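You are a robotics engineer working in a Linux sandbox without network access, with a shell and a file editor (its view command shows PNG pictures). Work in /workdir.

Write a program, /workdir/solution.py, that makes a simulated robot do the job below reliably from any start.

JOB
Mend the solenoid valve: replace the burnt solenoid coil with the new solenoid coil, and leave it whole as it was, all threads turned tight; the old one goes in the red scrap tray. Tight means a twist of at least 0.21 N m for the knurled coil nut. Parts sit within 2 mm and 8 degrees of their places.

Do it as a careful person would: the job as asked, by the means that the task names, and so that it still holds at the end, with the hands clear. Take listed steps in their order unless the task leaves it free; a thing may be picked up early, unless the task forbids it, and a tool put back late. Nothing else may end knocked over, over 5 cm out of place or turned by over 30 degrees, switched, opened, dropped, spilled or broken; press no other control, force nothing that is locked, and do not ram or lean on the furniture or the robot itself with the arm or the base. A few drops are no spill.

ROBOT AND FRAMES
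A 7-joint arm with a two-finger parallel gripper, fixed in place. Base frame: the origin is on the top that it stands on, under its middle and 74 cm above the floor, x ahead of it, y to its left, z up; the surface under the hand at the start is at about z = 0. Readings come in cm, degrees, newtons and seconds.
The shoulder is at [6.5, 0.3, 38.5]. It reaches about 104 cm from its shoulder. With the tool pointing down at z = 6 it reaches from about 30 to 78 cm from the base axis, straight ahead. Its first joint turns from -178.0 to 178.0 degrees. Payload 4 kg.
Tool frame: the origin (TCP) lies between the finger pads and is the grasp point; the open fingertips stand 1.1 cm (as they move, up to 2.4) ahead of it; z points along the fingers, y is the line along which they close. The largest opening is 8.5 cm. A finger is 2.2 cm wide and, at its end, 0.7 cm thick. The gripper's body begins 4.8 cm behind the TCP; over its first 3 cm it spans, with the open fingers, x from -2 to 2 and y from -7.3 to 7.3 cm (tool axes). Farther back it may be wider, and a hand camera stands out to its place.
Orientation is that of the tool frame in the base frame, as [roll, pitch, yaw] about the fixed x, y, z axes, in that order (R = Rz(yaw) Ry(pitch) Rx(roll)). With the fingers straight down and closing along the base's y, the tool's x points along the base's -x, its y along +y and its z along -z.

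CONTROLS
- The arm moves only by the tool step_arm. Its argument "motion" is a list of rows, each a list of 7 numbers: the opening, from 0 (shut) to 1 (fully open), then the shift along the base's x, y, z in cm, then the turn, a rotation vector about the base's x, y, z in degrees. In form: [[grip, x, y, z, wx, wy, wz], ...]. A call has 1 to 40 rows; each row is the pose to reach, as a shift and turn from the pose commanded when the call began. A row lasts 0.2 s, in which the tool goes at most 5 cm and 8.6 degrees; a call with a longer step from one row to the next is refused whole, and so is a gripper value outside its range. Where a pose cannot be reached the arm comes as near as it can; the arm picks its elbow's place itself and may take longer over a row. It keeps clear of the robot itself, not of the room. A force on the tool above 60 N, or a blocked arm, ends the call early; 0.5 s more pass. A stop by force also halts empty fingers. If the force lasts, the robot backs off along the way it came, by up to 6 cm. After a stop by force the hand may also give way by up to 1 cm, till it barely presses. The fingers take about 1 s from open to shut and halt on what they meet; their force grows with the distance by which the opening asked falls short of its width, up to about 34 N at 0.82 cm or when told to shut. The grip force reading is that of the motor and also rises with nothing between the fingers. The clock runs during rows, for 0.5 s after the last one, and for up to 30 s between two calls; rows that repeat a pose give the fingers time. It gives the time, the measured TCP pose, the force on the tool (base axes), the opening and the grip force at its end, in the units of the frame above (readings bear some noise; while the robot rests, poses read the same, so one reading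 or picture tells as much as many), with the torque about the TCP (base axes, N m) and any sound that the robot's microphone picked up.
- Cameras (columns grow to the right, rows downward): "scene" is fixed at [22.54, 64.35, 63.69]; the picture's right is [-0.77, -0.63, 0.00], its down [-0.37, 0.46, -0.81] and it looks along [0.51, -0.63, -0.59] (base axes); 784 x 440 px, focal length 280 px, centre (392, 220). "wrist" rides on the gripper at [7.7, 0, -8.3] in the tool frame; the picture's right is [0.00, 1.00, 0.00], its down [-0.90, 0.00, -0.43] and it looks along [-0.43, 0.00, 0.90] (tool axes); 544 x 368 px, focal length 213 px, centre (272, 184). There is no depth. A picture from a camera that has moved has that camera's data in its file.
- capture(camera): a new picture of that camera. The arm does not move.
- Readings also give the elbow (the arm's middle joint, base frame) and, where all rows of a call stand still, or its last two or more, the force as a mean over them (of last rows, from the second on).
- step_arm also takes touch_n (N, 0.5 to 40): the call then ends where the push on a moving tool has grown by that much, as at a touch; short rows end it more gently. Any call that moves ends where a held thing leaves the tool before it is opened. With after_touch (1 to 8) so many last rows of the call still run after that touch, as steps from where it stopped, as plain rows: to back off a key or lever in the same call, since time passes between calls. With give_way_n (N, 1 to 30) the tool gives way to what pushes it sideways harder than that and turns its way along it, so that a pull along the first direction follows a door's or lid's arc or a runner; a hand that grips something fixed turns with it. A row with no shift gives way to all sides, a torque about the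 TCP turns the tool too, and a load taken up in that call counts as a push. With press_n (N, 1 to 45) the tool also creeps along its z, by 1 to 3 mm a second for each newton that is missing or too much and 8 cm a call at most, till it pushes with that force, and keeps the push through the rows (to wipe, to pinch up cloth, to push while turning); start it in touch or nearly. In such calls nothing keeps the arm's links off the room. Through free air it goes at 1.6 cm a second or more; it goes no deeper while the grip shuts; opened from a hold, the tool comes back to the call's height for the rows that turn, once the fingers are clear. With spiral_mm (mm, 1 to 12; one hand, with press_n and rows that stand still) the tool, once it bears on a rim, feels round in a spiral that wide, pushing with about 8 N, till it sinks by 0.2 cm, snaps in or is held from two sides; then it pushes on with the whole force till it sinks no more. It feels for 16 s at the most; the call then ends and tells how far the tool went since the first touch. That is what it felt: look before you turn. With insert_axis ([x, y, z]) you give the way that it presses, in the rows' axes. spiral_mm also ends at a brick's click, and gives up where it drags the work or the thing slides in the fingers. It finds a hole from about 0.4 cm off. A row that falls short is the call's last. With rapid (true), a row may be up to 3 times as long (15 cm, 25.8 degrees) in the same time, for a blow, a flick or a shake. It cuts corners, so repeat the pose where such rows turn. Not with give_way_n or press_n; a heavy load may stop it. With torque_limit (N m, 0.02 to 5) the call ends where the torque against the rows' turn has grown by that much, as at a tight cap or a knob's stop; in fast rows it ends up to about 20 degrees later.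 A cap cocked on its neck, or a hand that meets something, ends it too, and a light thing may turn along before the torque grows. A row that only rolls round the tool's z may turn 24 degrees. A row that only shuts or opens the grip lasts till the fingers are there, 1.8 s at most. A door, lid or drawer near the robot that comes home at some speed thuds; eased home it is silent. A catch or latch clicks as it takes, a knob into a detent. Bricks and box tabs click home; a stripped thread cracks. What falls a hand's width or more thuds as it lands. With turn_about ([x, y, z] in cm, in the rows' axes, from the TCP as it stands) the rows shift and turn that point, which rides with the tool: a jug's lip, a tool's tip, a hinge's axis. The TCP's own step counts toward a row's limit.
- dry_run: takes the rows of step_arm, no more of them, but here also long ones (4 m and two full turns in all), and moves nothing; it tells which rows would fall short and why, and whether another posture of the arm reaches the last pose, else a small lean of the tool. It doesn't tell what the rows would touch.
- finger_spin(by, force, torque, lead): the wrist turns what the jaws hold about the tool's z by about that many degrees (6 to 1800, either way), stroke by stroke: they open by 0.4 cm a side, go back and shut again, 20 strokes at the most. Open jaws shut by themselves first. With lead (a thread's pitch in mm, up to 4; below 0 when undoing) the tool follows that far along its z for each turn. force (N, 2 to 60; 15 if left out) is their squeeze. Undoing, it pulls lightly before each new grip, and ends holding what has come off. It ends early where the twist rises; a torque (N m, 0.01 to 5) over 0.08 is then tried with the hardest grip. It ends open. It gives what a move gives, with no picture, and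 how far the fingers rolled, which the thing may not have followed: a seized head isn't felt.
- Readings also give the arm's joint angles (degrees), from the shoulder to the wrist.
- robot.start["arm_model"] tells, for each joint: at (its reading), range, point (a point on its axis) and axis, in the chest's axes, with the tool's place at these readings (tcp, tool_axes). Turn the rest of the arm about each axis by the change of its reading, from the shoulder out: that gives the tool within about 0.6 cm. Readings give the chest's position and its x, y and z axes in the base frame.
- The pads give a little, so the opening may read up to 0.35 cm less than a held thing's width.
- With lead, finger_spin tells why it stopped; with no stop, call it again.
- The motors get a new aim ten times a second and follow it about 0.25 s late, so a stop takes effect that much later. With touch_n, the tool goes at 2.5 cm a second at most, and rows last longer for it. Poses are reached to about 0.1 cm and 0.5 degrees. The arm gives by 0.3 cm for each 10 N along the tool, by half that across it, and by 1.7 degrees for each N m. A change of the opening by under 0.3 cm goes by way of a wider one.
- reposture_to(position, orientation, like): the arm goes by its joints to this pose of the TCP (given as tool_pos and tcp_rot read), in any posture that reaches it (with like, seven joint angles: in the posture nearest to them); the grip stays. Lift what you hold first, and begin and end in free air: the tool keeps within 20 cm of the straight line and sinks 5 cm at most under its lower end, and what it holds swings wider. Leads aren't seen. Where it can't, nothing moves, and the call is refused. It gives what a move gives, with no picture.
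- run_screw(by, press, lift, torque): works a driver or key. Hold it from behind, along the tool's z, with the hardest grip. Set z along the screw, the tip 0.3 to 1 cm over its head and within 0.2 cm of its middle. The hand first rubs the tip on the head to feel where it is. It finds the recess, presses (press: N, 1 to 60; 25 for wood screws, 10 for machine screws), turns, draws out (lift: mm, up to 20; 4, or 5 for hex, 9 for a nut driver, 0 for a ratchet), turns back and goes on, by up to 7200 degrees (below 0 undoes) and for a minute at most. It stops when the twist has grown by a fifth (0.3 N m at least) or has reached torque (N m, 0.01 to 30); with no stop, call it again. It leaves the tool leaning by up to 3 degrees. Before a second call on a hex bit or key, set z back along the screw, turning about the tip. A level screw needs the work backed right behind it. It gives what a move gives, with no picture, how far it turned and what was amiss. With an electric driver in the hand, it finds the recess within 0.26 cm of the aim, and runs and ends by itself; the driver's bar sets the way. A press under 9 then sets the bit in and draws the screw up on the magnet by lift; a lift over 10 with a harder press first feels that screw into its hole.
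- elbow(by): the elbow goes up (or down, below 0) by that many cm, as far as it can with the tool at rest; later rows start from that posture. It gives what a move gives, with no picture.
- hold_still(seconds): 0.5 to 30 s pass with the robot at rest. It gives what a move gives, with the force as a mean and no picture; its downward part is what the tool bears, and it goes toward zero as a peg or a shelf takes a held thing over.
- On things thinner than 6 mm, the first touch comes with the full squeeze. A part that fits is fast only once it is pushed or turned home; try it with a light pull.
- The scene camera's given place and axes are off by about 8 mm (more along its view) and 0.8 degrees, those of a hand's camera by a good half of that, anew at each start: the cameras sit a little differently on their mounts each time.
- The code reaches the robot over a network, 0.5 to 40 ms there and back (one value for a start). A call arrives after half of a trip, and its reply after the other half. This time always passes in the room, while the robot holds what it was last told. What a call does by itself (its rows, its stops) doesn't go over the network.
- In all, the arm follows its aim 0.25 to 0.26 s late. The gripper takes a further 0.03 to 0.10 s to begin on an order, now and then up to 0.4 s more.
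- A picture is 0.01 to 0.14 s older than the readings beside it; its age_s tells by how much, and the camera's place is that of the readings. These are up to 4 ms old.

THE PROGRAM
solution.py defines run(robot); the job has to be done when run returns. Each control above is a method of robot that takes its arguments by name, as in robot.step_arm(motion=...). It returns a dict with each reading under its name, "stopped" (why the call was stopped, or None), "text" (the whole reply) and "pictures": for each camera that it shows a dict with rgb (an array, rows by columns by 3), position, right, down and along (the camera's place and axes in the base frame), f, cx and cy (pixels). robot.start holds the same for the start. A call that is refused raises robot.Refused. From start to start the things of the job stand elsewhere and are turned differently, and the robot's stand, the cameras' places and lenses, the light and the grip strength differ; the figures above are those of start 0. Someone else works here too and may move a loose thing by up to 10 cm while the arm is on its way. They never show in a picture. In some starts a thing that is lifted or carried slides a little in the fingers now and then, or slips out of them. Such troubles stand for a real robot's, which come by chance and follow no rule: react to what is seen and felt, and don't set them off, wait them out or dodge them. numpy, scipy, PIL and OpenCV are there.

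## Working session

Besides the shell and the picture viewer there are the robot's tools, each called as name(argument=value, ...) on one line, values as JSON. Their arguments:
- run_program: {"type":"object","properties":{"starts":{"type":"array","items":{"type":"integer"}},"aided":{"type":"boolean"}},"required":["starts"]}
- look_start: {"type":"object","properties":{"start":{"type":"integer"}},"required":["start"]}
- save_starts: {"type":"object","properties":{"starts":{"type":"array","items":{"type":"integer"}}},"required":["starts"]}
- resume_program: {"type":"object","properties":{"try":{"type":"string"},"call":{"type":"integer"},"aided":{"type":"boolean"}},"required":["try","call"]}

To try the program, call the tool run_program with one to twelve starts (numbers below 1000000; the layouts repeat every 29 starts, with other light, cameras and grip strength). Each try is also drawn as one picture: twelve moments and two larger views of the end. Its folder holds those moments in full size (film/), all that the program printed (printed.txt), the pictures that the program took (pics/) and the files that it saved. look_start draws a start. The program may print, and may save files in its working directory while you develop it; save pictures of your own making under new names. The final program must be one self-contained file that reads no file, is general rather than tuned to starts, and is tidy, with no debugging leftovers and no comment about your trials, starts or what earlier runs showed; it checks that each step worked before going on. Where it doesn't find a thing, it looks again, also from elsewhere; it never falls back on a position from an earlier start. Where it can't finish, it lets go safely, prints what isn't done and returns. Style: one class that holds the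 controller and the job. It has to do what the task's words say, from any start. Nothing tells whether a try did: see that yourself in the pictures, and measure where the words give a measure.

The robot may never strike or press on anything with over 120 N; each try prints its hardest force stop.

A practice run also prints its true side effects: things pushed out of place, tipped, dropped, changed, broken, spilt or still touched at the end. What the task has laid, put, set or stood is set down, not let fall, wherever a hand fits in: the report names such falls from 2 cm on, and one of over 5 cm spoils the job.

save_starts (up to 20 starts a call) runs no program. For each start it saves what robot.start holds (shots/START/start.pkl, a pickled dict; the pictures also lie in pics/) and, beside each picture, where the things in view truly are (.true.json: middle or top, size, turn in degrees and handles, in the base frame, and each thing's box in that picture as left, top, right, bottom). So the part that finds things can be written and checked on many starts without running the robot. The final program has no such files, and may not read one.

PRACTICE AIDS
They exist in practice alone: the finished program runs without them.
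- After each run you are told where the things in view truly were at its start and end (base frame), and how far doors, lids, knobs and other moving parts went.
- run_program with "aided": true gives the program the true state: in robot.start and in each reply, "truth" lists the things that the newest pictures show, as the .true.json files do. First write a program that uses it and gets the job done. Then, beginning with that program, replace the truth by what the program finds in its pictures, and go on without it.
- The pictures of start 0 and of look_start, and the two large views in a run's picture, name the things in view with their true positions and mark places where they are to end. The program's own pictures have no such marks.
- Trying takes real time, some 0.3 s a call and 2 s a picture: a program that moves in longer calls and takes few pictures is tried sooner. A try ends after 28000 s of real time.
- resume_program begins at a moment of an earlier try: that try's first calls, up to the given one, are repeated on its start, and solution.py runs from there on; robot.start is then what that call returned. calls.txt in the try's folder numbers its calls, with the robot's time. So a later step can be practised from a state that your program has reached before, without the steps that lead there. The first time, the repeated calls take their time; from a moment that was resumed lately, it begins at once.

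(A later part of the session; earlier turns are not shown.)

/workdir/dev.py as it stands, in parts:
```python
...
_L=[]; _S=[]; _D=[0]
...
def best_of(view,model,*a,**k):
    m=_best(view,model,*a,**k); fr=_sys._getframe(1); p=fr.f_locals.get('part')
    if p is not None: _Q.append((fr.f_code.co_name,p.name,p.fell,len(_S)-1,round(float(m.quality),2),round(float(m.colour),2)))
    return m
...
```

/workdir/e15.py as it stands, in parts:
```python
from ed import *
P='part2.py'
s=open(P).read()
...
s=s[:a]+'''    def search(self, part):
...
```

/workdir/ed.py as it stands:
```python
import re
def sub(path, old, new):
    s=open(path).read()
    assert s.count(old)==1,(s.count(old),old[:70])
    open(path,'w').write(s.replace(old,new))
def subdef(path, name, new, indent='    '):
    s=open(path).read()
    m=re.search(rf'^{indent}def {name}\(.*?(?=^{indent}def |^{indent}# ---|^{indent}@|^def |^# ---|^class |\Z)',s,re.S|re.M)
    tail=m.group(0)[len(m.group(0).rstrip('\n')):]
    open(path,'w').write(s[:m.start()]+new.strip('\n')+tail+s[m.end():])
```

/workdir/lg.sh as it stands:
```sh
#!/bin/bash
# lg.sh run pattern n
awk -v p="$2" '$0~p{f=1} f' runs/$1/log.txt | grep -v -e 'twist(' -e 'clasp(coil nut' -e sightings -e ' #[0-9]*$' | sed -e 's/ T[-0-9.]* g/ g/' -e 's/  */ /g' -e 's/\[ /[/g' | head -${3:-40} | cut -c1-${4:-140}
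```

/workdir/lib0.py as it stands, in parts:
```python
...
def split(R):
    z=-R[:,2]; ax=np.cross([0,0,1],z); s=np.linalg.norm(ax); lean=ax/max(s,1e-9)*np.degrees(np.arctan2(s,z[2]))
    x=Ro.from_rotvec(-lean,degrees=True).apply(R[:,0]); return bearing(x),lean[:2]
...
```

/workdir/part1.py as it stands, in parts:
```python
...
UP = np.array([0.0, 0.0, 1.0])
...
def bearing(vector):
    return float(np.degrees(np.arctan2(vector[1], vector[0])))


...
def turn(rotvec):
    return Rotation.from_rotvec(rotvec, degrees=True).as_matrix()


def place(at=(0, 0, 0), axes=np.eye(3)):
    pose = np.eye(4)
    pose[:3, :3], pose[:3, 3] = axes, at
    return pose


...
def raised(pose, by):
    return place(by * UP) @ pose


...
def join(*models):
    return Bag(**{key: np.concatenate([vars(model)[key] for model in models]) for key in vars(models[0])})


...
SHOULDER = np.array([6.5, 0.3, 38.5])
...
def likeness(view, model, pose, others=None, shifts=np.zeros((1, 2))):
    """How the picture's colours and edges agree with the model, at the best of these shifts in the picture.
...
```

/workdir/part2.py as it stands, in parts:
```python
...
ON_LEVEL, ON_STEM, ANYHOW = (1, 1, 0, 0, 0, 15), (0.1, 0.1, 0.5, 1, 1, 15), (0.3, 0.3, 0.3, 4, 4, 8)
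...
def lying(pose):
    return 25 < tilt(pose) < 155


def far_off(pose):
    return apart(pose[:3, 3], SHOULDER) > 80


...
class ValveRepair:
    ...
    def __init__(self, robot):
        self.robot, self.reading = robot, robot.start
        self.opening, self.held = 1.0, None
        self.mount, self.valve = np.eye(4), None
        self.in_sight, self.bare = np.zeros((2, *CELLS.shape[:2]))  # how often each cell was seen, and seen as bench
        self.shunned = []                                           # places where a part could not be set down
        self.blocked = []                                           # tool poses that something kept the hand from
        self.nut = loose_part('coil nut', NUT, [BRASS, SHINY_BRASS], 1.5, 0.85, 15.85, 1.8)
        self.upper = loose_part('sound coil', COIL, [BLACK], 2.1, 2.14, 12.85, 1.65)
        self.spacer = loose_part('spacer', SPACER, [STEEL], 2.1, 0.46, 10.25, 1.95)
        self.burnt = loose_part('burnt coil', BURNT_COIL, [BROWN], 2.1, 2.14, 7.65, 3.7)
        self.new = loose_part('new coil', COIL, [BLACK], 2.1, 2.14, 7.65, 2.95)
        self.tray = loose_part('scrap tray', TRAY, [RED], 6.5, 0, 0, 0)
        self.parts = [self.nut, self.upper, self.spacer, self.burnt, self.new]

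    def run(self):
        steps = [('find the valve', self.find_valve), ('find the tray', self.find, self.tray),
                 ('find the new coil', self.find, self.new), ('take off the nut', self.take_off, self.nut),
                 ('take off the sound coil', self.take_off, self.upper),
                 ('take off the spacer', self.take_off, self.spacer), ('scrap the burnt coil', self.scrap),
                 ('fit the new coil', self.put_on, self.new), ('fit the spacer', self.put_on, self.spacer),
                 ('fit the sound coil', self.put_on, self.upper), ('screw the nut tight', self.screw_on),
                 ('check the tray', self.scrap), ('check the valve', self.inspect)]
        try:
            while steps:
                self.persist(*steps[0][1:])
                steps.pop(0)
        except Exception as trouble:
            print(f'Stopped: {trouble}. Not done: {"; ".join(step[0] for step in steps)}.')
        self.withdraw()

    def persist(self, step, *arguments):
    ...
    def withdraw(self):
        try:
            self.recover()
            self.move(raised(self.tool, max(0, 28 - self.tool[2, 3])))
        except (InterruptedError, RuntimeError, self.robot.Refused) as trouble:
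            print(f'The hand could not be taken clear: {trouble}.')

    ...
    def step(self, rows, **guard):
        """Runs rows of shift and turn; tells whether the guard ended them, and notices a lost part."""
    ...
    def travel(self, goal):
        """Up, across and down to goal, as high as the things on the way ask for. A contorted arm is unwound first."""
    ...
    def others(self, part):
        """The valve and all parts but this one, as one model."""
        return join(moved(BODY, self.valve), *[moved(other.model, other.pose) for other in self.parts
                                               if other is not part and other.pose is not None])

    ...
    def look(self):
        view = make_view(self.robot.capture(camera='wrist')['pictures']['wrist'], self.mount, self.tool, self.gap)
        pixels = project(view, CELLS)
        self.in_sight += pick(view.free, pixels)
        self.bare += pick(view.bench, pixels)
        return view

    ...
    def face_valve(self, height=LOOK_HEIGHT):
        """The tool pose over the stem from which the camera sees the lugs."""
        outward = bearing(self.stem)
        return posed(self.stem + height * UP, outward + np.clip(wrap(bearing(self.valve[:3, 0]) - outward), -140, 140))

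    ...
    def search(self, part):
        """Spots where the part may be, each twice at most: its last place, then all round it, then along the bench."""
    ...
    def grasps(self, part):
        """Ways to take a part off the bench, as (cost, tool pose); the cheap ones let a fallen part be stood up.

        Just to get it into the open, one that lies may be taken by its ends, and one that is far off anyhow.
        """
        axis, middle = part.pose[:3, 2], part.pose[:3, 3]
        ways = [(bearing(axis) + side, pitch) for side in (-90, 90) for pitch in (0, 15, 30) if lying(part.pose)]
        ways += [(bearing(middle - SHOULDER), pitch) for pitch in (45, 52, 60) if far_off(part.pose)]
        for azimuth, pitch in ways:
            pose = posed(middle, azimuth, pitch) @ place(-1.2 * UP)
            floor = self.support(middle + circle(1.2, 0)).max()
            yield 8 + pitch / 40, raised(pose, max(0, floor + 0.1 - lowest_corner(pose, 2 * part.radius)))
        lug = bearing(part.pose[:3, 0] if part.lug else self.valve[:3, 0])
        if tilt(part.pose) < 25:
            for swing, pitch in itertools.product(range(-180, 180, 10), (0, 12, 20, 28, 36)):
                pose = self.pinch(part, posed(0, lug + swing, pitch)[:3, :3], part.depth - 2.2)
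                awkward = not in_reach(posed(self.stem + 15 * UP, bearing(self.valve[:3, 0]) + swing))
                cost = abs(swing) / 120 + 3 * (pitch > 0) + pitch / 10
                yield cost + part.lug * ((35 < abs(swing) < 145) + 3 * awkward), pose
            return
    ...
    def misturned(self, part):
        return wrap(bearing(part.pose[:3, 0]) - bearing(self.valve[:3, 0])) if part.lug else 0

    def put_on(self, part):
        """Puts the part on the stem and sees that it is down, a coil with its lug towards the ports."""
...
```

```bash
cd /workdir && awk '/DROP/{f=1} f' runs/062_start229/log.txt | grep -v -e 'twist(' -e sightings -e ' #[0-9]*$' -e look_at | sed -e 's/ T[-0-9.]* g/ g/' -e 's/  */ /g' -e 's/\[ /[/g' | head -90 | cut -c1-170
```

```text
 521.1 DROP sound coil [7.75 2.76 2.2 ]
 521.1 recover() -> 
 522.0 put_on(sound coil) -> !!InterruptedError('the fingers met something on their way to the sound coil') 
 522.0 fetch(sound coil) -> !!InterruptedError('the fingers met something on their way to the sound coil') 
 522.0 find(sound coil) -> [55.83 -6.65 2.1 ]y-90t90
 522.0 close_look(sound coil,[55.75 -6.71 2.2 ]) -> q0.98/c0.86@[55.83 -6.65 2.1 ]y-90t90 
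 522.0 move() -> False [55.73 -7.22 22.41]y90t150 F[-0.7, -0.1, -0.4] g5.96 0.0 q[-49, 54, -47, 81, 9, 64, 99]
 525.5 examine_ends(sound coil,q0.98/c0.86@[55.83 -6.65 2.1 ]y-90t90) -> 
 540.0 take(sound coil) -> !!InterruptedError('the fingers met something on their way to the sound coil') [55.78 -6.66 2.1 ]y-89t90
 540.0 choose() -> [53.38 -6.92 3.27]y-180t168 
 547.9 move() -> True [53.38 -7.1 5.16]y-180t168 F[-0.1, -0.8, 0.5] g6.46 0.1 q[-3, 56, 20, 98, -46, 42, -126]
 552.2 recover() -> 
 553.1 put_on(sound coil) -> !!InterruptedError('the fingers met something on their way to the sound coil') 
 553.1 fetch(sound coil) -> !!InterruptedError('the fingers met something on their way to the sound coil') 
 553.1 find(sound coil) -> [55.81 -6.68 2.1 ]y-90t90
 553.1 close_look(sound coil,[55.78 -6.66 2.1 ]) -> q0.90/c0.83@[55.81 -6.68 2.1 ]y-90t90 
 553.1 move() -> False [53.58 -7.15 21.69]y-180t168 F[0.6, 0.2, -0.5] g6.46 0.1 q[2, 39, 30, 94, -34, 61, -138]
 557.1 examine_ends(sound coil,q0.90/c0.83@[55.81 -6.68 2.1 ]y-90t90) -> 
 566.5 take(sound coil) -> !!InterruptedError('the fingers met something on their way to the sound coil') [55.84 -6.71 2.1 ]y-90t90
 566.5 choose() -> [53.36 -6.92 3.27]y-0t168 
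 570.2 move() -> True [53.49 -7.25 5.02]y-0t168 F[0.3, -1.5, 2.4] g6.49 0.4 q[-26, 56, -16, 96, 2, 32, 15]
 574.6 recover() -> 
 575.5 put_on(sound coil) -> !!InterruptedError('the fingers met something on their way to the sound coil') 
 575.5 fetch(sound coil) -> !!InterruptedError('the fingers met something on their way to the sound coil') 
 575.5 find(sound coil) -> [55.8 -6.65 2.1 ]y-90t90
 575.5 close_look(sound coil,[55.84 -6.71 2.1 ]) -> q0.92/c0.81@[55.8 -6.65 2.1 ]y-90t90 
 575.5 move() -> False [53.34 -7.25 22.32]y-0t168 F[0.2, 0.3, -0.4] g6.46 0.0 q[-28, 38, -18, 92, -1, 54, 13]
 578.6 examine_ends(sound coil,q0.92/c0.81@[55.8 -6.65 2.1 ]y-90t90) -> 
 588.2 take(sound coil) -> !!InterruptedError('the fingers met something on their way to the sound coil') [55.81 -6.66 2.1 ]y-90t90
 588.2 choose() -> [58.78 -6.86 3.23]y4t161 
 595.5 move() -> True [58.78 -7.11 4.74]y4t161 F[-0.4, 0.1, 1.3] g6.48 0.7 q[-18, 68, -12, 64, 3, 65, 12]
 599.9 recover() -> 
 600.8 put_on(sound coil) -> !!InterruptedError('the sound coil slipped out of the fingers') 
 600.8 fetch(sound coil) -> !!InterruptedError('the sound coil slipped out of the fingers') 
 600.8 find(sound coil) -> [55.77 -6.46 2.1 ]y-89t90
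 600.8 close_look(sound coil,[55.81 -6.66 2.1 ]) -> q0.93/c0.81@[55.77 -6.46 2.1 ]y-89t90 
 600.8 move() -> False [58.7 -7. 21.74]y4t161 F[0.1, -0.2, -0.3] g6.44 0.0 q[-18, 54, -12, 61, 1, 83, 11]
 604.2 examine_ends(sound coil,q0.93/c0.81@[55.77 -6.46 2.1 ]y-89t90) -> 
 613.5 take(sound coil) -> !!InterruptedError('the sound coil slipped out of the fingers') [55.86 -6.8 7.21]y-90t90
 613.5 choose() -> [55.78 -7.06 3.14]y91t150 
 623.1 move() -> False [55.74 -7.18 3.02]y91t150 F[1.0, 0.5, -0.1] g6.44 0.1 q[-45, 73, -39, 82, 15, 47, 106]
 627.9 clasp(sound coil) -> [55.79 -7.4 3.12]y91t150 F[0.1, -0.5, 0.5] g4.3 38.4 q[-46, 73, -40, 81, 15, 48, 106]
 629.4 move() -> !!InterruptedError('the sound coil slipped out of the fingers') [55.87 -7.43 8.22]y91t150 F[0.1, 0.6, -0.4] g0.01 31.1 q[-46, 68, -41, 82, 14, 51, 105]
 633.5 recover() -> 
 635.0 put_on(sound coil) -> 
 635.0 fetch(sound coil) -> 
 635.0 find(sound coil) -> [55.69 -6.69 2.1 ]y-90t90
 635.0 move() -> False [55.88 -7.36 36.05]y91t150 F[-0.2, 0.6, 0.6] g5.09 0.0 q[-48, 46, -50, 70, 3, 82, 98]
 639.2 close_look(sound coil,[55.61 -6.63 2.1 ]) -> q0.97/c0.84@[55.69 -6.69 2.1 ]y-90t90 
 643.7 examine_ends(sound coil,q0.97/c0.84@[55.69 -6.69 2.1 ]y-90t90) -> 
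 658.4 take(sound coil) -> [55.52 -6.99 7.14]y-89t90
 658.4 choose() -> [55.69 -7.29 3.14]y90t150 
 664.5 move() -> False [55.84 -7.35 3.14]y91t150 F[-0.1, -0.3, -0.9] g6.35 0.1 q[-47, 74, -43, 82, 20, 48, 102]
 669.3 clasp(sound coil) -> [55.65 -7.44 3.16]y90t150 F[-0.4, -0.1, 0.0] g4.34 38.1 q[-47, 74, -42, 82, 20, 47, 102]
 670.8 move() -> False [55.52 -7.6 8.2 ]y90t150 F[-0.8, 0.0, -2.0] g4.34 38.3 q[-48, 69, -45, 84, 18, 51, 101]
 672.8 park() -> 
 672.8 gauge() -> True [55.51 -6.95 6.66]y-89t90 grip [-0.21 -0.01 1.66]y179t91 gap 4.34
 672.8 choose() -> [49.89 -26.18 3.76]y-117t180 
 672.8 lower([49.89 -26.18 3.76]y-117t180) -> [49.69 -26.2 9.29]y-117t180 F[-0.6, -0.7, -0.3] g6.07 0.0 q[-16, 52, 25, 94, -31, 41, -61]
 680.7 move() -> True [49.93 -26.16 3.4 ]y-117t180 F[-0.4, -1.0, -2.2] g4.34 38.2 q[-18, 58, 22, 93, -34, 35, -59]
 687.7 find(sound coil) -> [49.89 -26.17 2.1 ]y63t90
 687.7 close_look(sound coil,[50.04 -25.98 1.74]) -> q1.02/c0.90@[49.89 -26.17 2.1 ]y63t90 
 687.7 move() -> False [49.82 -26.12 22.35]y-117t180 F[-0.1, -0.1, 0.2] g6.07 0.0 q[-12, 40, 32, 90, -24, 57, -67]
 690.8 examine_ends(sound coil,q1.02/c0.90@[49.89 -26.17 2.1 ]y63t90) -> 
 695.9 move() -> False [40.29 -18.19 22. ]y-177t180 F[-0.4, -0.9, 0.2] g6.07 0.0 q[7, 32, 50, 115, -33, 49, -116]
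 701.3 take(sound coil) -> [49.95 -26.2 7.15]y63t90
 701.3 choose() -> [52.54 -27.53 3.26]y-27t165 
 705.3 move() -> False [52.73 -27.42 3.08]y-27t165 F[-0.9, 0.0, 0.3] g6.33 0.1 q[-26, 68, 8, 65, -8, 63, 8]
 712.3 clasp(sound coil) -> [52.59 -27.49 3.17]y-27t165 F[0.8, 0.4, 0.3] g4.02 38.9 q[-26, 68, 8, 65, -8, 62, 8]
 713.9 move() -> False [52.58 -27.55 8.21]y-27t165 F[0.5, -0.1, -2.1] g4.02 38.7 q[-26, 63, 8, 66, -7, 67, 8]
 715.8 park() -> 
 715.8 gauge() -> True [49.82 -26.13 7.06]y64t90 grip [-2.7 -0. 1.92]y-86t105 gap 4.02
 715.8 choose() -> [50.14 -25.73 5.91]y-117t120 
 715.8 lower([50.14 -25.73 5.91]y-117t120) -> [50.24 -25.75 11.71]y-117t120 F[0.0, -0.9, -0.2] g5.69 0.1 q[26, 83, 58, 79, -5, 60, -109]
 715.8 move() -> False [52.58 -27.59 15.02]y-27t165 F[-0.2, -0.3, -2.9] g4.02 38.9 q[-26, 57, 9, 65, -6, 74, 8]
 725.4 move() -> True [50.23 -25.64 5.77]y-117t120 F[-0.1, -0.4, -0.9] g4.02 38.8 q[25, 89, 56, 75, -7, 60, -112]
 732.1 find(sound coil) -> [50.03 -25.94 2.14]y-13t0
 732.1 close_look(sound coil,[50.08 -25.92 2.47]) -> q1.12/c0.97@[50.03 -25.94 2.14]y-13t0 
 732.1 move() -> False [50.15 -25.56 22.1 ]y-117t120 F[-0.5, 0.1, 0.1] g5.69 0.0 q[28, 73, 63, 82, 0, 64, -103]
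 736.3 take(sound coil) -> [50.12 -25.86 7.16]y-13t0
 736.3 choose() -> [50.03 -25.94 3.79]y-13t180 
 744.3 move() -> False [50.23 -25.9 4.01]y-13t180 F[0.0, -0.1, 0.1] g6.41 0.0 q[-27, 56, 6, 93, -9, 32, 25]
 748.9 clasp(sound coil) -> [50.09 -25.95 3.79]y-13t180 F[-0.1, -1.0, 0.4] g4.19 38.3 q[-27, 56, 6, 93, -9, 31, 25]
 750.4 move() -> False [50.16 -25.86 8.81]y-13t180 F[0.9, 0.5, -2.4] g4.19 37.6 q[-26, 51, 7, 93, -8, 37, 24]
 752.3 gauge() -> True [50.12 -25.82 7.17]y-13t0 grip [-0.04 -0.04 1.64]y1t180 gap 4.19
 752.3 slide_down(sound coil) -> 
 752.3 hover(sound coil) -> 
 752.3 move() -> False [50.05 -25.98 20.67]y-13t180 F[-0.9, 0.2, -2.9] g4.19 37.6 q[-25, 39, 10, 89, -7, 52, 24]
 759.8 gauge() -> True [53.01 1.1 19.42]y-90t0 grip [-0.1 0.02 1.63]y1t180 gap 4.19
 767.1 move() -> True [52.99 0.93 14.54]y-89t180 F[-1.3, 0.5, -2.6] g4.19 38.1 q[18, 43, 26, 102, -27, 42, -66]
```

```bash
cd /workdir && cp part2.py part2_v10b.py && python - <<'E'
from ed import *
P='part2.py'
sub(P,'''        ways = [(bearing(axis) + side, pitch) for side in (-90, 90) for pitch in (0, 15, 30) if lying(part.pose)]
        ways += [(bearing(middle - SHOULDER), pitch) for pitch in (45, 52, 60) if far_off(part.pose)]
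        for azimuth, pitch in ways:
''','''        ways = [(5, bearing(axis) + side, pitch) for side in (-90, 90) for pitch in (0, 15, 30) if lying(part.pose)]
        ways += [(8, bearing(middle - SHOULDER), pitch) for pitch in (45, 52, 60) if far_off(part.pose)]
        for cost, azimuth, pitch in ways:
''')
sub(P,"yield 8 + pitch / 40, raised(pose, max(0, floor","yield cost + pitch / 40, raised(pose, max(0, floor")
sub(P,'''        self.parts = [self.nut, self.upper, self.spacer, self.burnt, self.new]
''','''        self.parts = [self.nut, self.upper, self.spacer, self.burnt, self.new]
        strip = [(f'take off the {part.name}', self.take_off, part) for part in (self.nut, self.upper, self.spacer)]
        build = [(f'fit the {part.name}', self.put_on, part) for part in (self.new, self.spacer, self.upper)]
        build.append(('screw the nut tight', self.screw_on))
        self.steps = [('find the valve', self.find_valve), ('find the tray', self.find, self.tray),
                      ('find the new coil', self.find, self.new), *strip, ('scrap the burnt coil', self.scrap), *build,
                      ('check the tray', self.scrap), ('check the valve', self.inspect, strip + build)]
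''')
subdef(P,'run','''
    def run(self):
        try:
            while self.steps:
                self.persist(*self.steps[0][1:])
                self.steps.pop(0)
        except Exception as trouble:
            print(f'Stopped: {trouble}. Not done: {"; ".join(step[0] for step in self.steps)}.')
        self.withdraw()
''')
subdef(P,'inspect','''
    def inspect(self, remedy=()):
        """A last look at the whole valve; if a coil has turned on the stem, the steps of the remedy come next."""
        self.travel(self.face_valve())
        view = self.look()
        for part in (self.upper, self.new):
            poses = [raised(self.valve, part.seat) @ place(axes=turn(angle * UP)) for angle in range(-45, 46, 15)]
            part.pose = best_of(view, part.model, poses, ON_STEM, self.others(part)).pose
        if max(abs(self.misturned(part)) for part in (self.upper, self.new)) > 7:
            if not remedy:
                raise RuntimeError('a coil has turned on the stem')
            self.steps += [*remedy, ('check the valve', self.inspect)]
        elif likeness(view, self.others(self.burnt), np.eye(4)).quality < 0.6:
            raise RuntimeError('the valve does not look whole')
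''')
E
awk 'length>120' part2.py; tail -25 part2.py; sed -n 68,112p part2.py
cat > fault9.py <<'E'

import random as _rnd
def _main(job):
    """leaves a coil turned on the stem"""
    rs=_rnd.Random(int(job.robot.start['pictures']['wrist']['rgb'].astype(int).sum())+_SEED)
    victim=rs.choice([job.upper,job.new]); angle=rs.choice([-1,1])*rs.choice([11,20,40,70])
    k=next(i for i,s in enumerate(job.steps) if s[0]==f'fit the {victim.name}')
    true=[]
    def bad(part):
        if not true: true.append(job.valve)
        mounting,mis=job.mounting,job.misturned
        job.mounting=lambda p,h: raised(job.valve@place(axes=turn(angle*UP)),h)@np.linalg.inv(p.grip)
        job.misturned=lambda p: 0
        try: job.put_on(part)
        finally: job.mounting,job.misturned=mounting,mis
        _L.append(f"{job.reading['time']:6.1f} DROP turned {part.name} {angle}"); print('turned',part.name,angle)
    job.steps[k]=('bad',bad,victim)
    job.run()
E
(cat part1.py part2.py dev.py; echo '_SEED=2'; cat fault9.py) > solution.py && python -c "import solution"
```

```text
        """Tells whether the twist rose to a torque well over the one that counts as tight."""
        for torque in TORQUES:
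            self.reading = self.robot.finger_spin(by=90, force=30, lead=10 * THREAD_PITCH, torque=torque)
            self.opening = 0.47
            if 'twist' in (self.reading['stopped'] or ''):
                return True
        return False

    def inspect(self, remedy=()):
        """A last look at the whole valve; if a coil has turned on the stem, the steps of the remedy come next."""
        self.travel(self.face_valve())
        view = self.look()
        for part in (self.upper, self.new):
            poses = [raised(self.valve, part.seat) @ place(axes=turn(angle * UP)) for angle in range(-45, 46, 15)]
            part.pose = best_of(view, part.model, poses, ON_STEM, self.others(part)).pose
        if max(abs(self.misturned(part)) for part in (self.upper, self.new)) > 7:
            if not remedy:
                raise RuntimeError('a coil has turned on the stem')
            self.steps += [*remedy, ('check the valve', self.inspect)]
        elif likeness(view, self.others(self.burnt), np.eye(4)).quality < 0.6:
            raise RuntimeError('the valve does not look whole')


def run(robot):
    ValveRepair(robot).run()
class ValveRepair:
    """Strips the valve's stem, scraps the burnt coil and builds the stack again with the new one.

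    A step that may work at another go raises InterruptedError; RuntimeError ends the job.
    """

    def __init__(self, robot):
        self.robot, self.reading = robot, robot.start
        self.opening, self.held = 1.0, None
        self.mount, self.valve = np.eye(4), None
        self.in_sight, self.bare = np.zeros((2, *CELLS.shape[:2]))  # how often each cell was seen, and seen as bench
        self.shunned = []                                           # places where a part could not be set down
        self.blocked = []                                           # tool poses that something kept the hand from
        self.nut = loose_part('coil nut', NUT, [BRASS, SHINY_BRASS], 1.5, 0.85, 15.85, 1.8)
        self.upper = loose_part('sound coil', COIL, [BLACK], 2.1, 2.14, 12.85, 1.65)
        self.spacer = loose_part('spacer', SPACER, [STEEL], 2.1, 0.46, 10.25, 1.95)
        self.burnt = loose_part('burnt coil', BURNT_COIL, [BROWN], 2.1, 2.14, 7.65, 3.7)
        self.new = loose_part('new coil', COIL, [BLACK], 2.1, 2.14, 7.65, 2.95)
        self.tray = loose_part('scrap tray', TRAY, [RED], 6.5, 0, 0, 0)
        self.parts = [self.nut, self.upper, self.spacer, self.burnt, self.new]
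        strip = [(f'take off the {part.name}', self.take_off, part) for part in (self.nut, self.upper, self.spacer)]
        build = [(f'fit the {part.name}', self.put_on, part) for part in (self.new, self.spacer, self.upper)]
        build.append(('screw the nut tight', self.screw_on))
        self.steps = [('find the valve', self.find_valve), ('find the tray', self.find, self.tray),
                      ('find the new coil', self.find, self.new), *strip, ('scrap the burnt coil', self.scrap), *build,
                      ('check the tray', self.scrap), ('check the valve', self.inspect, strip + build)]

    def run(self):
        try:
            while self.steps:
                self.persist(*self.steps[0][1:])
                self.steps.pop(0)
        except Exception as trouble:
            print(f'Stopped: {trouble}. Not done: {"; ".join(step[0] for step in self.steps)}.')
        self.withdraw()

    def persist(self, step, *arguments):
        for _ in range(10):
            try:
                return step(*arguments)
            except InterruptedError as trouble:
                last = trouble
                self.recover()
        raise RuntimeError(last)
```

run_program(starts=[233,234,235,236,237,238], aided=true)

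```text
start 233: the program ran to its end; ended at 1456 s after 711 calls; force stops 0; side effects: none; picture: runs/063_start233/film.png
truly, at the start (base frame, cm): solenoid coil middle [42.0, 13.1, 2.2], turned -67.0 degrees; coil spacer middle [43.8, 31.1, 10.3], turned 45.0 degrees; solenoid coil middle [44.2, 30.8, 12.8], turned 45.0 degrees; knurled coil nut middle [43.8, 31.1, 15.8], turned 45.0 degrees; burnt solenoid coil middle [44.2, 30.8, 7.7], turned 45.0 degrees; red scrap tray top [60.8, 52.3, 0.4], turned 45.0 degrees
truly, at the end (base frame, cm): solenoid coil middle [44.1, 30.8, 7.7], turned 45.0 degrees; coil spacer middle [43.8, 31.2, 10.2], turned 37.0 degrees; solenoid coil middle [44.2, 30.7, 12.8], turned 45.0 degrees; knurled coil nut middle [43.8, 31.1, 15.8], turned -62.0 degrees; burnt solenoid coil middle [60.8, 52.2, 2.6], turned 130.0 degrees; red scrap tray top [60.8, 52.3, 0.4], turned 45.0 degrees; leaflet middle [19.5, 40.9, 13.3], turned 35.0 degrees; scrap tray middle [60.8, 52.3, 1.5], turned 45.0 degrees
turned sound coil 70
real 769 troubles ['coil nut slipped out of', 'sound coil slipped out ', 'spacer slipped out of t', 'new coil slipped out of', 'fingers missed the new ', 'coil nut slipped out of']

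start 234: the program ran to its end; ended at 1107 s after 547 calls; force stops 0; side effects: none; picture: runs/063_start234/film.png
truly, at the start (base frame, cm): solenoid coil middle [32.2, 49.7, 2.2], turned 20.0 degrees; coil spacer middle [19.0, 53.0, 10.3], turned 90.0 degrees; solenoid coil middle [19.5, 53.0, 12.8], turned 90.0 degrees; knurled coil nut middle [19.0, 53.0, 15.8], turned 90.0 degrees; burnt solenoid coil middle [19.5, 53.0, 7.7], turned 90.0 degrees; red scrap tray top [16.0, 80.0, 0.4], turned 90.0 degrees; leaflet middle [-15.6, 46.0, 13.3], turned 88.0 degrees
truly, at the end (base frame, cm): solenoid coil middle [19.5, 53.0, 7.7], turned 90.0 degrees; solenoid coil middle [19.5, 53.0, 12.8], turned 89.0 degrees; knurled coil nut middle [19.0, 53.0, 15.8], turned -118.0 degrees; burnt solenoid coil middle [15.8, 80.8, 2.6], turned 169.0 degrees; red scrap tray top [16.0, 80.0, 0.4], turned 90.0 degrees; scrap tray middle [16.0, 80.0, 1.5], turned 90.0 degrees; leaflet middle [-15.6, 46.0, 13.3], turned 88.0 degrees
turned sound coil -20
real 593 troubles ['coil nut slipped out of']

start 235: the program ran to its end; ended at 1221 s after 624 calls; force stops 0; side effects: none; picture: runs/063_start235/film.png
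truly, at the start (base frame, cm): solenoid coil middle [33.5, 37.8, 2.2], turned 99.0 degrees; coil spacer middle [19.0, 53.0, 10.3], turned 90.0 degrees; solenoid coil middle [19.5, 53.0, 12.8], turned 90.0 degrees; knurled coil nut middle [19.0, 53.0, 15.8], turned 90.0 degrees; burnt solenoid coil middle [19.5, 53.0, 7.7], turned 90.0 degrees; red scrap tray top [16.0, 80.0, 0.4], turned 90.0 degrees
truly, at the end (base frame, cm): solenoid coil middle [19.5, 53.0, 7.7], turned 90.0 degrees; solenoid coil middle [19.5, 53.0, 12.8], turned 90.0 degrees; knurled coil nut middle [19.0, 53.0, 15.8], turned -89.0 degrees; burnt solenoid coil middle [16.1, 80.4, 2.6], turned 169.0 degrees; red scrap tray top [16.0, 80.0, 0.4], turned 90.0 degrees; leaflet middle [-1.9, 48.0, 13.3], turned 85.0 degrees; scrap tray middle [16.0, 80.0, 1.5], turned 90.0 degrees
turned sound coil -40
real 616 troubles []

start 236: the program ran to its end; ended at 353 s after 168 calls; force stops 0; side effects: wm upper on the floor; picture: runs/063_start236/film.png
truly, at the start (base frame, cm): solenoid coil middle [43.3, -1.5, 2.2], turned 29.0 degrees; coil spacer middle [52.3, -15.6, 10.3], turned -45.0 degrees; solenoid coil middle [52.0, -15.9, 12.8], turned -45.0 degrees; knurled coil nut middle [52.3, -15.6, 15.8], turned -45.0 degrees; burnt solenoid coil middle [52.0, -15.9, 7.7], turned -45.0 degrees; red scrap tray top [73.5, -32.5, 0.4], turned -45.0 degrees
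truly, at the end (base frame, cm): solenoid coil middle [43.3, -1.5, 2.2], turned 29.0 degrees; coil spacer middle [52.3, -15.5, 10.3], turned -45.0 degrees; knurled coil nut middle [44.0, -26.0, 0.9], turned 122.0 degrees; burnt solenoid coil middle [52.0, -15.9, 7.7], turned -45.0 degrees; red scrap tray top [73.5, -32.5, 0.4], turned -45.0 degrees; lid middle [63.6, 63.6, 15.3], turned 140.0 degrees; penetrating oil can middle [63.6, 63.6, 8.1], turned 140.0 degrees
Stopped: the sound coil is not to be found. Not done: take off the sound coil; take off the spacer; scrap the burnt coil; bad; fit the spacer; fit the sound coil; screw the nut tight; check the tray; check the valve.
real 237 troubles ['sound coil slipped out ', 'sound coil slipped out ', 'sound coil is not to be']

start 237: the program ran to its end; ended at 1177 s after 576 calls; force stops 0; side effects: none; picture: runs/063_start237/film.png
truly, at the start (base frame, cm): solenoid coil middle [55.3, 17.7, 2.2], turned 156.0 degrees; coil spacer middle [48.0, 26.0, 10.3], turned 0.0 degrees; solenoid coil middle [48.0, 25.5, 12.8], turned 0.0 degrees; knurled coil nut middle [48.0, 26.0, 15.8], turned 0.0 degrees; burnt solenoid coil middle [48.0, 25.5, 7.7], turned 0.0 degrees; red scrap tray top [75.0, 29.0, 0.4], turned 0.0 degrees
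truly, at the end (base frame, cm): solenoid coil middle [48.0, 25.5, 7.7], turned -3.0 degrees; solenoid coil middle [48.0, 25.5, 12.8], turned 0.0 degrees; knurled coil nut middle [48.0, 26.0, 15.8], turned 167.0 degrees; burnt solenoid coil middle [75.2, 29.1, 2.6], turned 111.0 degrees; red scrap tray top [75.0, 29.0, 0.4], turned 0.0 degrees; scrap tray middle [75.0, 29.0, 1.5], turned 0.0 degrees; leaflet middle [51.8, 59.7, 13.3], turned -17.0 degrees
turned sound coil 70
real 595 troubles ['sound coil slipped out ', 'sound coil slipped out ', 'spacer slipped out of t']

start 238: the program ran to its end; ended at 1159 s after 577 calls; force stops 0; side effects: none; picture: runs/063_start238/film.png
truly, at the start (base frame, cm): solenoid coil middle [42.3, -2.6, 2.2], turned -14.0 degrees; coil spacer middle [52.3, -15.6, 10.3], turned -45.0 degrees; solenoid coil middle [52.0, -15.9, 12.8], turned -45.0 degrees; knurled coil nut middle [52.3, -15.6, 15.8], turned -45.0 degrees; burnt solenoid coil middle [52.0, -15.9, 7.7], turned -45.0 degrees; red scrap tray top [73.5, -32.5, 0.4], turned -45.0 degrees; leaflet middle [62.0, 4.9, 13.3], turned -56.0 degrees
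truly, at the end (base frame, cm): solenoid coil middle [52.0, -15.9, 7.7], turned -45.0 degrees; solenoid coil middle [52.0, -15.9, 12.8], turned -45.0 degrees; knurled coil nut middle [52.3, -15.6, 15.8], turned 124.0 degrees; burnt solenoid coil middle [73.7, -32.7, 2.6], turned 66.0 degrees; red scrap tray top [73.5, -32.5, 0.4], turned -45.0 degrees; leaflet middle [62.0, 4.9, 13.3], turned -56.0 degrees; scrap tray middle [73.5, -32.5, 1.5], turned -45.0 degrees
turned new coil 20
real 602 troubles []
```

```bash
cd /workdir && cp final_v9.py solution.py
```

```text
(no output)
```

```bash
cd /workdir && md5sum solution.py final_v9.py && ./lg.sh 063_start236 'take_off.sound coil' 45 190
```

```text
db9ef32984ef7b00242daf9e2bb12732  solution.py
db9ef32984ef7b00242daf9e2bb12732  final_v9.py
 201.8 take_off(sound coil) -> !!InterruptedError('the sound coil slipped out of the fingers') 
 201.8 find(sound coil) -> [52.26 -15.53 12.85]y-135t0
 201.8 seen_on_stem(sound coil) -> True [52.26 -15.53 12.85]y-135t0
 201.8 move() -> False [43.89 -25.92 21.94]y-135t180 F[-0.1, 0.3, -0.9] g4.6 0.1 q[-5, 39, 46, 101, -33, 55, -71]
 205.2 take(sound coil) -> !!InterruptedError('the sound coil slipped out of the fingers') [52.31 -15.57 18.88]y-135t0
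 209.2 move() -> False [52.2 -15.56 14.41]y-135t180 F[-0.1, -0.2, 0.0] g6.0 0.0 q[6, 48, 41, 98, -40, 49, -83]
 212.0 clasp(sound coil) -> [52.22 -15.59 14.55]y-135t180 F[-0.2, 0.0, 0.6] g4.2 33.6 q[6, 48, 41, 98, -40, 49, -83]
 213.6 move() -> !!InterruptedError('the sound coil slipped out of the fingers') [52.26 -15.62 20.59]y-135t180 F[0.2, -0.4, 0.5] g0.0 26.8 q[8, 43, 45, 96, -34, 56, -87]
 218.8 recover() -> 
 220.5 take_off(sound coil) -> !!InterruptedError('the sound coil slipped out of the fingers') 
 220.5 find(sound coil) -> [52.26 -15.53 12.85]y-138t0
 220.5 seen_on_stem(sound coil) -> True [52.26 -15.53 12.85]y-138t0
 220.5 move() -> False [52.34 -15.65 24.96]y-135t180 F[0.0, -1.1, -0.3] g5.13 0.1 q[10, 39, 47, 93, -31, 62, -90]
 224.0 take(sound coil) -> [52.38 -15.5 19.48]y-138t0
 228.0 move() -> False [52.18 -15.54 14.49]y-138t180 F[-0.1, -0.4, 0.0] g6.04 0.0 q[6, 48, 41, 98, -40, 49, -86]
 230.8 clasp(sound coil) -> [52.33 -15.5 14.52]y-138t180 F[0.0, 0.7, 0.1] g4.21 33.2 q[7, 48, 41, 98, -40, 49, -86]
 232.1 move() -> False [52.43 -15.45 21.15]y-138t180 F[-0.9, -0.5, -2.3] g4.21 32.9 q[9, 42, 45, 95, -34, 57, -90]
 235.7 park() -> !!InterruptedError('the sound coil slipped out of the fingers') 
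 235.7 gauge() -> True [52.42 -15.34 17.35]y-142t3 grip [-0.06 0.09 3.8 ]y4t177 gap 4.21
 235.7 choose() -> [53.03 -32.11 6.06]y-131t180 
 235.7 lower([53.03 -32.11 6.06]y-131t180) -> !!InterruptedError('the sound coil slipped out of the fingers') [52.96 -32.04 24.15]y-131t180 F[0.4, -0.5, 0.3] g0.0 27.1 q[-13, 48, 43, 75, -33
 235.7 move() -> False [52.28 -15.47 24.19]y-138t180 F[0.1, -0.5, -2.6] g4.21 32.7 q[10, 40, 47, 94, -32, 61, -92]
 242.6 recover() -> 
 244.5 take_off(sound coil) -> !!RuntimeError('the sound coil is not to be found') 
 244.5 find(sound coil) -> !!RuntimeError('the sound coil is not to be found') [52.92 -31.94 20.36]y-135t4
 244.5 look_at([52.92 -31.94 20.36],36,None) -> view [56.53 -27.69 35.93]y-131t180 F[-0.3, -0.1, -0.5] g5.08 0.1 q[-9, 43, 45, 60, -28, 87, -84]
 244.5 move() -> False [53.11 -32.14 36.22]y-131t180 F[-0.7, 0.1, 0.3] g5.08 0.1 q[-14, 42, 45, 61, -28, 87, -78]
 247.4 look_at([66.92 -31.94 20.36],34,0) -> view [61.37 -31.94 34.07]y-0t180 F[0.2, -0.1, 0.3] g5.08 0.1 q[-24, 51, 18, 41, -13, 90, 36]
 254.9 look_at([59.92 -19.81 20.36],34,60) -> view [57.22 -24.58 33.91]y60t180 F[-0.2, 0.3, 0.3] g5.08 0.0 q[-24, 38, 4, 64, -3, 78, 88]
 258.8 look_at([45.92 -19.81 20.36],34,120) -> view [48.62 -24.47 34.02]y120t180 F[1.6, -0.3, -0.4] g5.08 0.1 q[-36, 28, -9, 82, 4, 70, 146]
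 262.9 look_at([38.92 -31.94 20.36],34,180) -> view [44.5 -32.03 33.97]y180t180 F[-0.3, -0.4, 0.2] g5.08 0.2 q[-5, 39, 63, 82, -35, 80, -111]
 274.0 look_at([45.92 -44.06 20.36],34,240) -> view [48.75 -39.26 33.93]y-120t180 F[0.1, -1.0, -0.1] g5.08 0.1 q[-22, 45, 46, 62, -30, 85, -58]
 278.8 look_at([59.92 -44.06 20.36],34,300) -> view [52.21 -35.83 34.27]y-60t180 F[0.2, -0.5, -0.8] g5.08 0.2 q[-24, 43, 32, 59, -21, 83, -9]
 282.9 look_at([84.92 -31.94 20.36],34,0) -> view [68.24 -27.63 33.81]y-0t165 F[0.6, 0.4, 0.8] g5.08 0.0 q[-21, 45, 16, 54, -20, 70, 36]
 287.2 look_at([68.92 -4.22 20.36],34,60) -> view [66.11 -8.97 33.98]y60t180 F[0.2, 0.4, 0.4] g5.08 0.1 q[-6, 44, 6, 52, -4, 83, 71]
 291.9 look_at([36.92 -4.22 20.36],34,120) -> view [39.66 -9.37 33.95]y120t180 F[0.8, -0.1, -0.7] g5.08 0.0 q[-21, 10, -6, 109, 1, 61, 134]
 297.8 look_at([20.92 -31.94 20.36],34,180) -> view [26.41 -31.54 34.08]y180t180 F[0.3, -0.1, -0.1] g5.08 0.0 q[-20, 16, 47, 105, -13, 64, -109]
 309.3 close_look(sound coil,[47.02 -11.05 2.54]) -> view 
 309.3 look_at([47.02 -11.05 2.54],22,179.80) -> view [51.5 -8.4 21.92]y-150t180 F[-0.1, 0.1, 0.9] g5.08 0.1 q[8, 35, 27, 100, -20, 51, -122]
 315.6 look_at([36.92 -59.65 20.36],34,240) -> view [36.98 -54.09 33.91]y-90t180 F[0.4, 0.4, -0.6] g5.08 0.0 q[-53, 48, 20, 47, -15, 87, -22]
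 315.6 move() -> False [51.44 -8.41 34.13]y-150t180 F[0.5, 0.5, 0.1] g5.08 0.0 q[10, 26, 31, 89, -14, 70, -127]
 321.4 look_at([68.92 -59.65 20.36],34,300) -> view [57.33 -46.96 33.93]y-60t165 F[0.1, 0.5, 0.0] g5.08 0.1 q[-34, 47, 16, 50, -8, 70, -14]
 325.4 look_at([37.31 -46.99 0. ],34,-51.55) -> view [33.46 -42.67 34.12]y-52t180 F[-0.3, 1.2, -0.3] g5.08 0.1 q[-49, 30, 13, 79, -7, 72, 11]
 329.0 look_at([8.82 -59.35 0. ],34,-81.55) -> view [7.96 -54.04 34.1 ]y-81t180 F[0.1, 0.0, 0.3] g5.08 0.1 q[-75, 35, 23, 72, -13, 76, 17]
 333.5 look_at([57.51 -17.09 0. ],34,-16.55) -> view [52.27 -15.56 33.84]y-17t180 F[-0.2, 0.3, 0.8] g5.08 0.1 q[-19, 28, 0, 83, 0, 70, 2]
```

```bash
cd /workdir && cat slides.py | head -30; cat > sagstat.py <<'E'
import re,glob,numpy as np,collections
ind=lambda l: len(l[7:])-len(l[7:].lstrip())
rows=[]
for f in sorted(glob.glob('runs/0[2-9]*/log.txt')):
    L=[l for l in open(f).read().split('\n') if l]
    cur=None
    for i,l in enumerate(L):
        m=re.search(r'take\(([a-z ]+)\) -> \[',l)
        if m: cur=dict(run=f.split('/')[1],part=m[1],g=[],slip=False,drop=False); rows.append(cur); continue
        if re.search(r' (take|find|seen_on_stem)\(',l) and 'scrap tray' not in l: cur=None
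        if cur is None: continue
        m=re.search(r'gauge\(\) -> (\w+) .* grip \[([-\d. ]+)\]y-?\d+t(\d+)',l)
        if m and int(m[3])>165: cur['g'].append(float(m[2].split()[2]))
        if 'DROP' in l: cur['drop']=True
        if 'slipped out' in l and re.search(r' (move|lower|hover|park|look_at)\(',l): cur['slip']=True
nom={'coil nut':[1.8],'sound coil':[1.65],'spacer':[1.95],'burnt coil':[3.7],'new coil':[2.95]}
half={'coil nut':.85,'sound coil':2.14,'spacer':.46,'burnt coil':2.14,'new coil':2.14}
T=collections.defaultdict(lambda:[0,0])
for r in rows:
    if r['drop'] or not r['g']: continue
    sag=r['g'][-1]-nom[r['part']][0]; k=(r['part'],0 if sag<0.3 else 0.3 if sag<0.7 else 0.7 if sag<1.2 else 1.2)
    T[k][0]+=1; T[k][1]+=r['slip']
    if sag>0.3: print(r['run'],r['part'],np.round(r['g'],2),'overlap %.1f'%(2.2-r['g'][-1]+half[r['part']]),'SLIP'*r['slip'])
for k in sorted(T): print(k,T[k])
E
python sagstat.py | tail -120
```

```text
import re,sys,glob,numpy as np
for d in sorted(glob.glob(f'runs/{sys.argv[1]}_start*')):
    prev=None; out=[]
    for l in open(d+'/printed.txt'):
        m=re.match(r'\s+hand (\w+) (.*?) \[(.*?)\] yaw (\S+) tilt (\S+) gap (\S+).* t ([\d.]+)',l)
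        if not m: continue
        cur=(m[2],np.array(m[3].split(),float),float(m[4]),float(m[5]))
        if prev and m[1] not in('grip','off') and prev[0]==cur[0] and (np.abs(cur[1]-prev[1]).max()>0.19 or abs(cur[2]-prev[2])>2 or (abs(cur[3]-prev[3])>2 and 'burnt' not in m[2])):
            out.append(f'{m[1]} {m[2][:9]} d={np.round(cur[1]-prev[1],2)} yaw{cur[2]-prev[2]:.0f} tilt{cur[3]:.0f} t{m[7]}')
        prev=cur
    print(d[5:],' | '.join(out))
```

```bash
cd /workdir && sed -i 's/-> \\\[/-> +\\[/' sagstat.py && python sagstat.py | tail -130
```

```text
020_start16 new coil [3.61 3.55] overlap 0.8 
020_start19 new coil [3.62 3.59] overlap 0.8 
021_start27 new coil [3.71 3.73] overlap 0.6 
022_start24 new coil [3.64] overlap 0.7 
023_start24 new coil [3.68 3.65] overlap 0.7 
023_start5 new coil [3.66 3.64] overlap 0.7 
024_start32 coil nut [1.87 2.19] overlap 0.9 
024_start33 new coil [3.7  3.66] overlap 0.7 
025_start45 new coil [3.67 3.67] overlap 0.7 
026_start50 new coil [3.83 3.84] overlap 0.5 
026_start52 new coil [3.02 3.29] overlap 1.1 
026_start52 new coil [3.62 3.61] overlap 0.7 
027_start64 sound coil [1.61 1.61 2.88] overlap 1.5 
036_start70 coil nut [1.88 2.73] overlap 0.3 
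036_start71 coil nut [1.91 2.56] overlap 0.5 
036_start71 coil nut [2.3] overlap 0.8 SLIP
036_start79 new coil [3.71 3.73] overlap 0.6 
037_start82 new coil [3.61 3.62] overlap 0.7 
037_start86 new coil [3.73 3.7  3.68 3.66 3.68 3.67 3.72 3.71] overlap 0.6 
038_start102 sound coil [3.88 3.88 3.9 ] overlap 0.4 
038_start96 new coil [3.62 3.59] overlap 0.8 
040_start104 new coil [3.66 3.66] overlap 0.7 
040_start104 new coil [3.74 3.68] overlap 0.7 
040_start105 coil nut [2.16] overlap 0.9 
041_start113 new coil [3.68 3.68] overlap 0.7 
041_start116 new coil [3.67 3.62] overlap 0.7 
045_start127 new coil [3.74 3.7 ] overlap 0.6 
045_start134 new coil [3.7  3.69] overlap 0.7 
048_start136 new coil [3.73 3.64] overlap 0.7 
048_start136 new coil [3.72 3.73] overlap 0.6 
054_start172 new coil [3.72 3.69] overlap 0.7 
054_start172 new coil [3.74 3.65] overlap 0.7 
054_start177 new coil [3.78 3.81] overlap 0.5 
054_start178 new coil [3.7  3.67] overlap 0.7 
054_start179 coil nut [1.91 2.46] overlap 0.6 
054_start182 new coil [3.66 3.71] overlap 0.6 
055_start193 new coil [3.81 3.8 ] overlap 0.5 
059_start204 coil nut [2.35] overlap 0.7 SLIP
059_start207 coil nut [2.66] overlap 0.4 SLIP
061_start219 new coil [3.84 3.68] overlap 0.7 
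062_start228 new coil [3.55 3.57] overlap 0.8 
063_start233 new coil [3.63 3.66] overlap 0.7 
063_start235 new coil [3.69 3.65] overlap 0.7 
063_start236 sound coil [3.8] overlap 0.5 SLIP
063_start238 new coil [3.6  3.59] overlap 0.8 
('burnt coil', 0) [211, 2]
('coil nut', 0) [394, 45]
('coil nut', 0.3) [5, 2]
('coil nut', 0.7) [3, 1]
('new coil', 0) [244, 13]
('new coil', 0.3) [15, 0]
('new coil', 0.7) [19, 0]
('sound coil', 0) [421, 21]
('sound coil', 1.2) [3, 1]
('spacer', 0) [438, 19]
```

```bash
cd /workdir && cp part1.py part1_v10.py && cp part2.py part2_v10.py && cat part1.py part2.py > final_v10.py && awk 'length>120' final_v10.py; python -m pyflakes final_v10.py 2>&1 | head; grep -n -i -E 'truth|pickle|open\(|debug|start[0-9]|trial|earlier run' final_v10.py; cp final_v10.py solution.py && python -c "import solution" && md5sum solution.py && wc -l solution.py
```

```text
python3.13: No module named pyflakes
62d80f98e3d85ba91755f798e6f1ae13  solution.py
1270 solution.py
```

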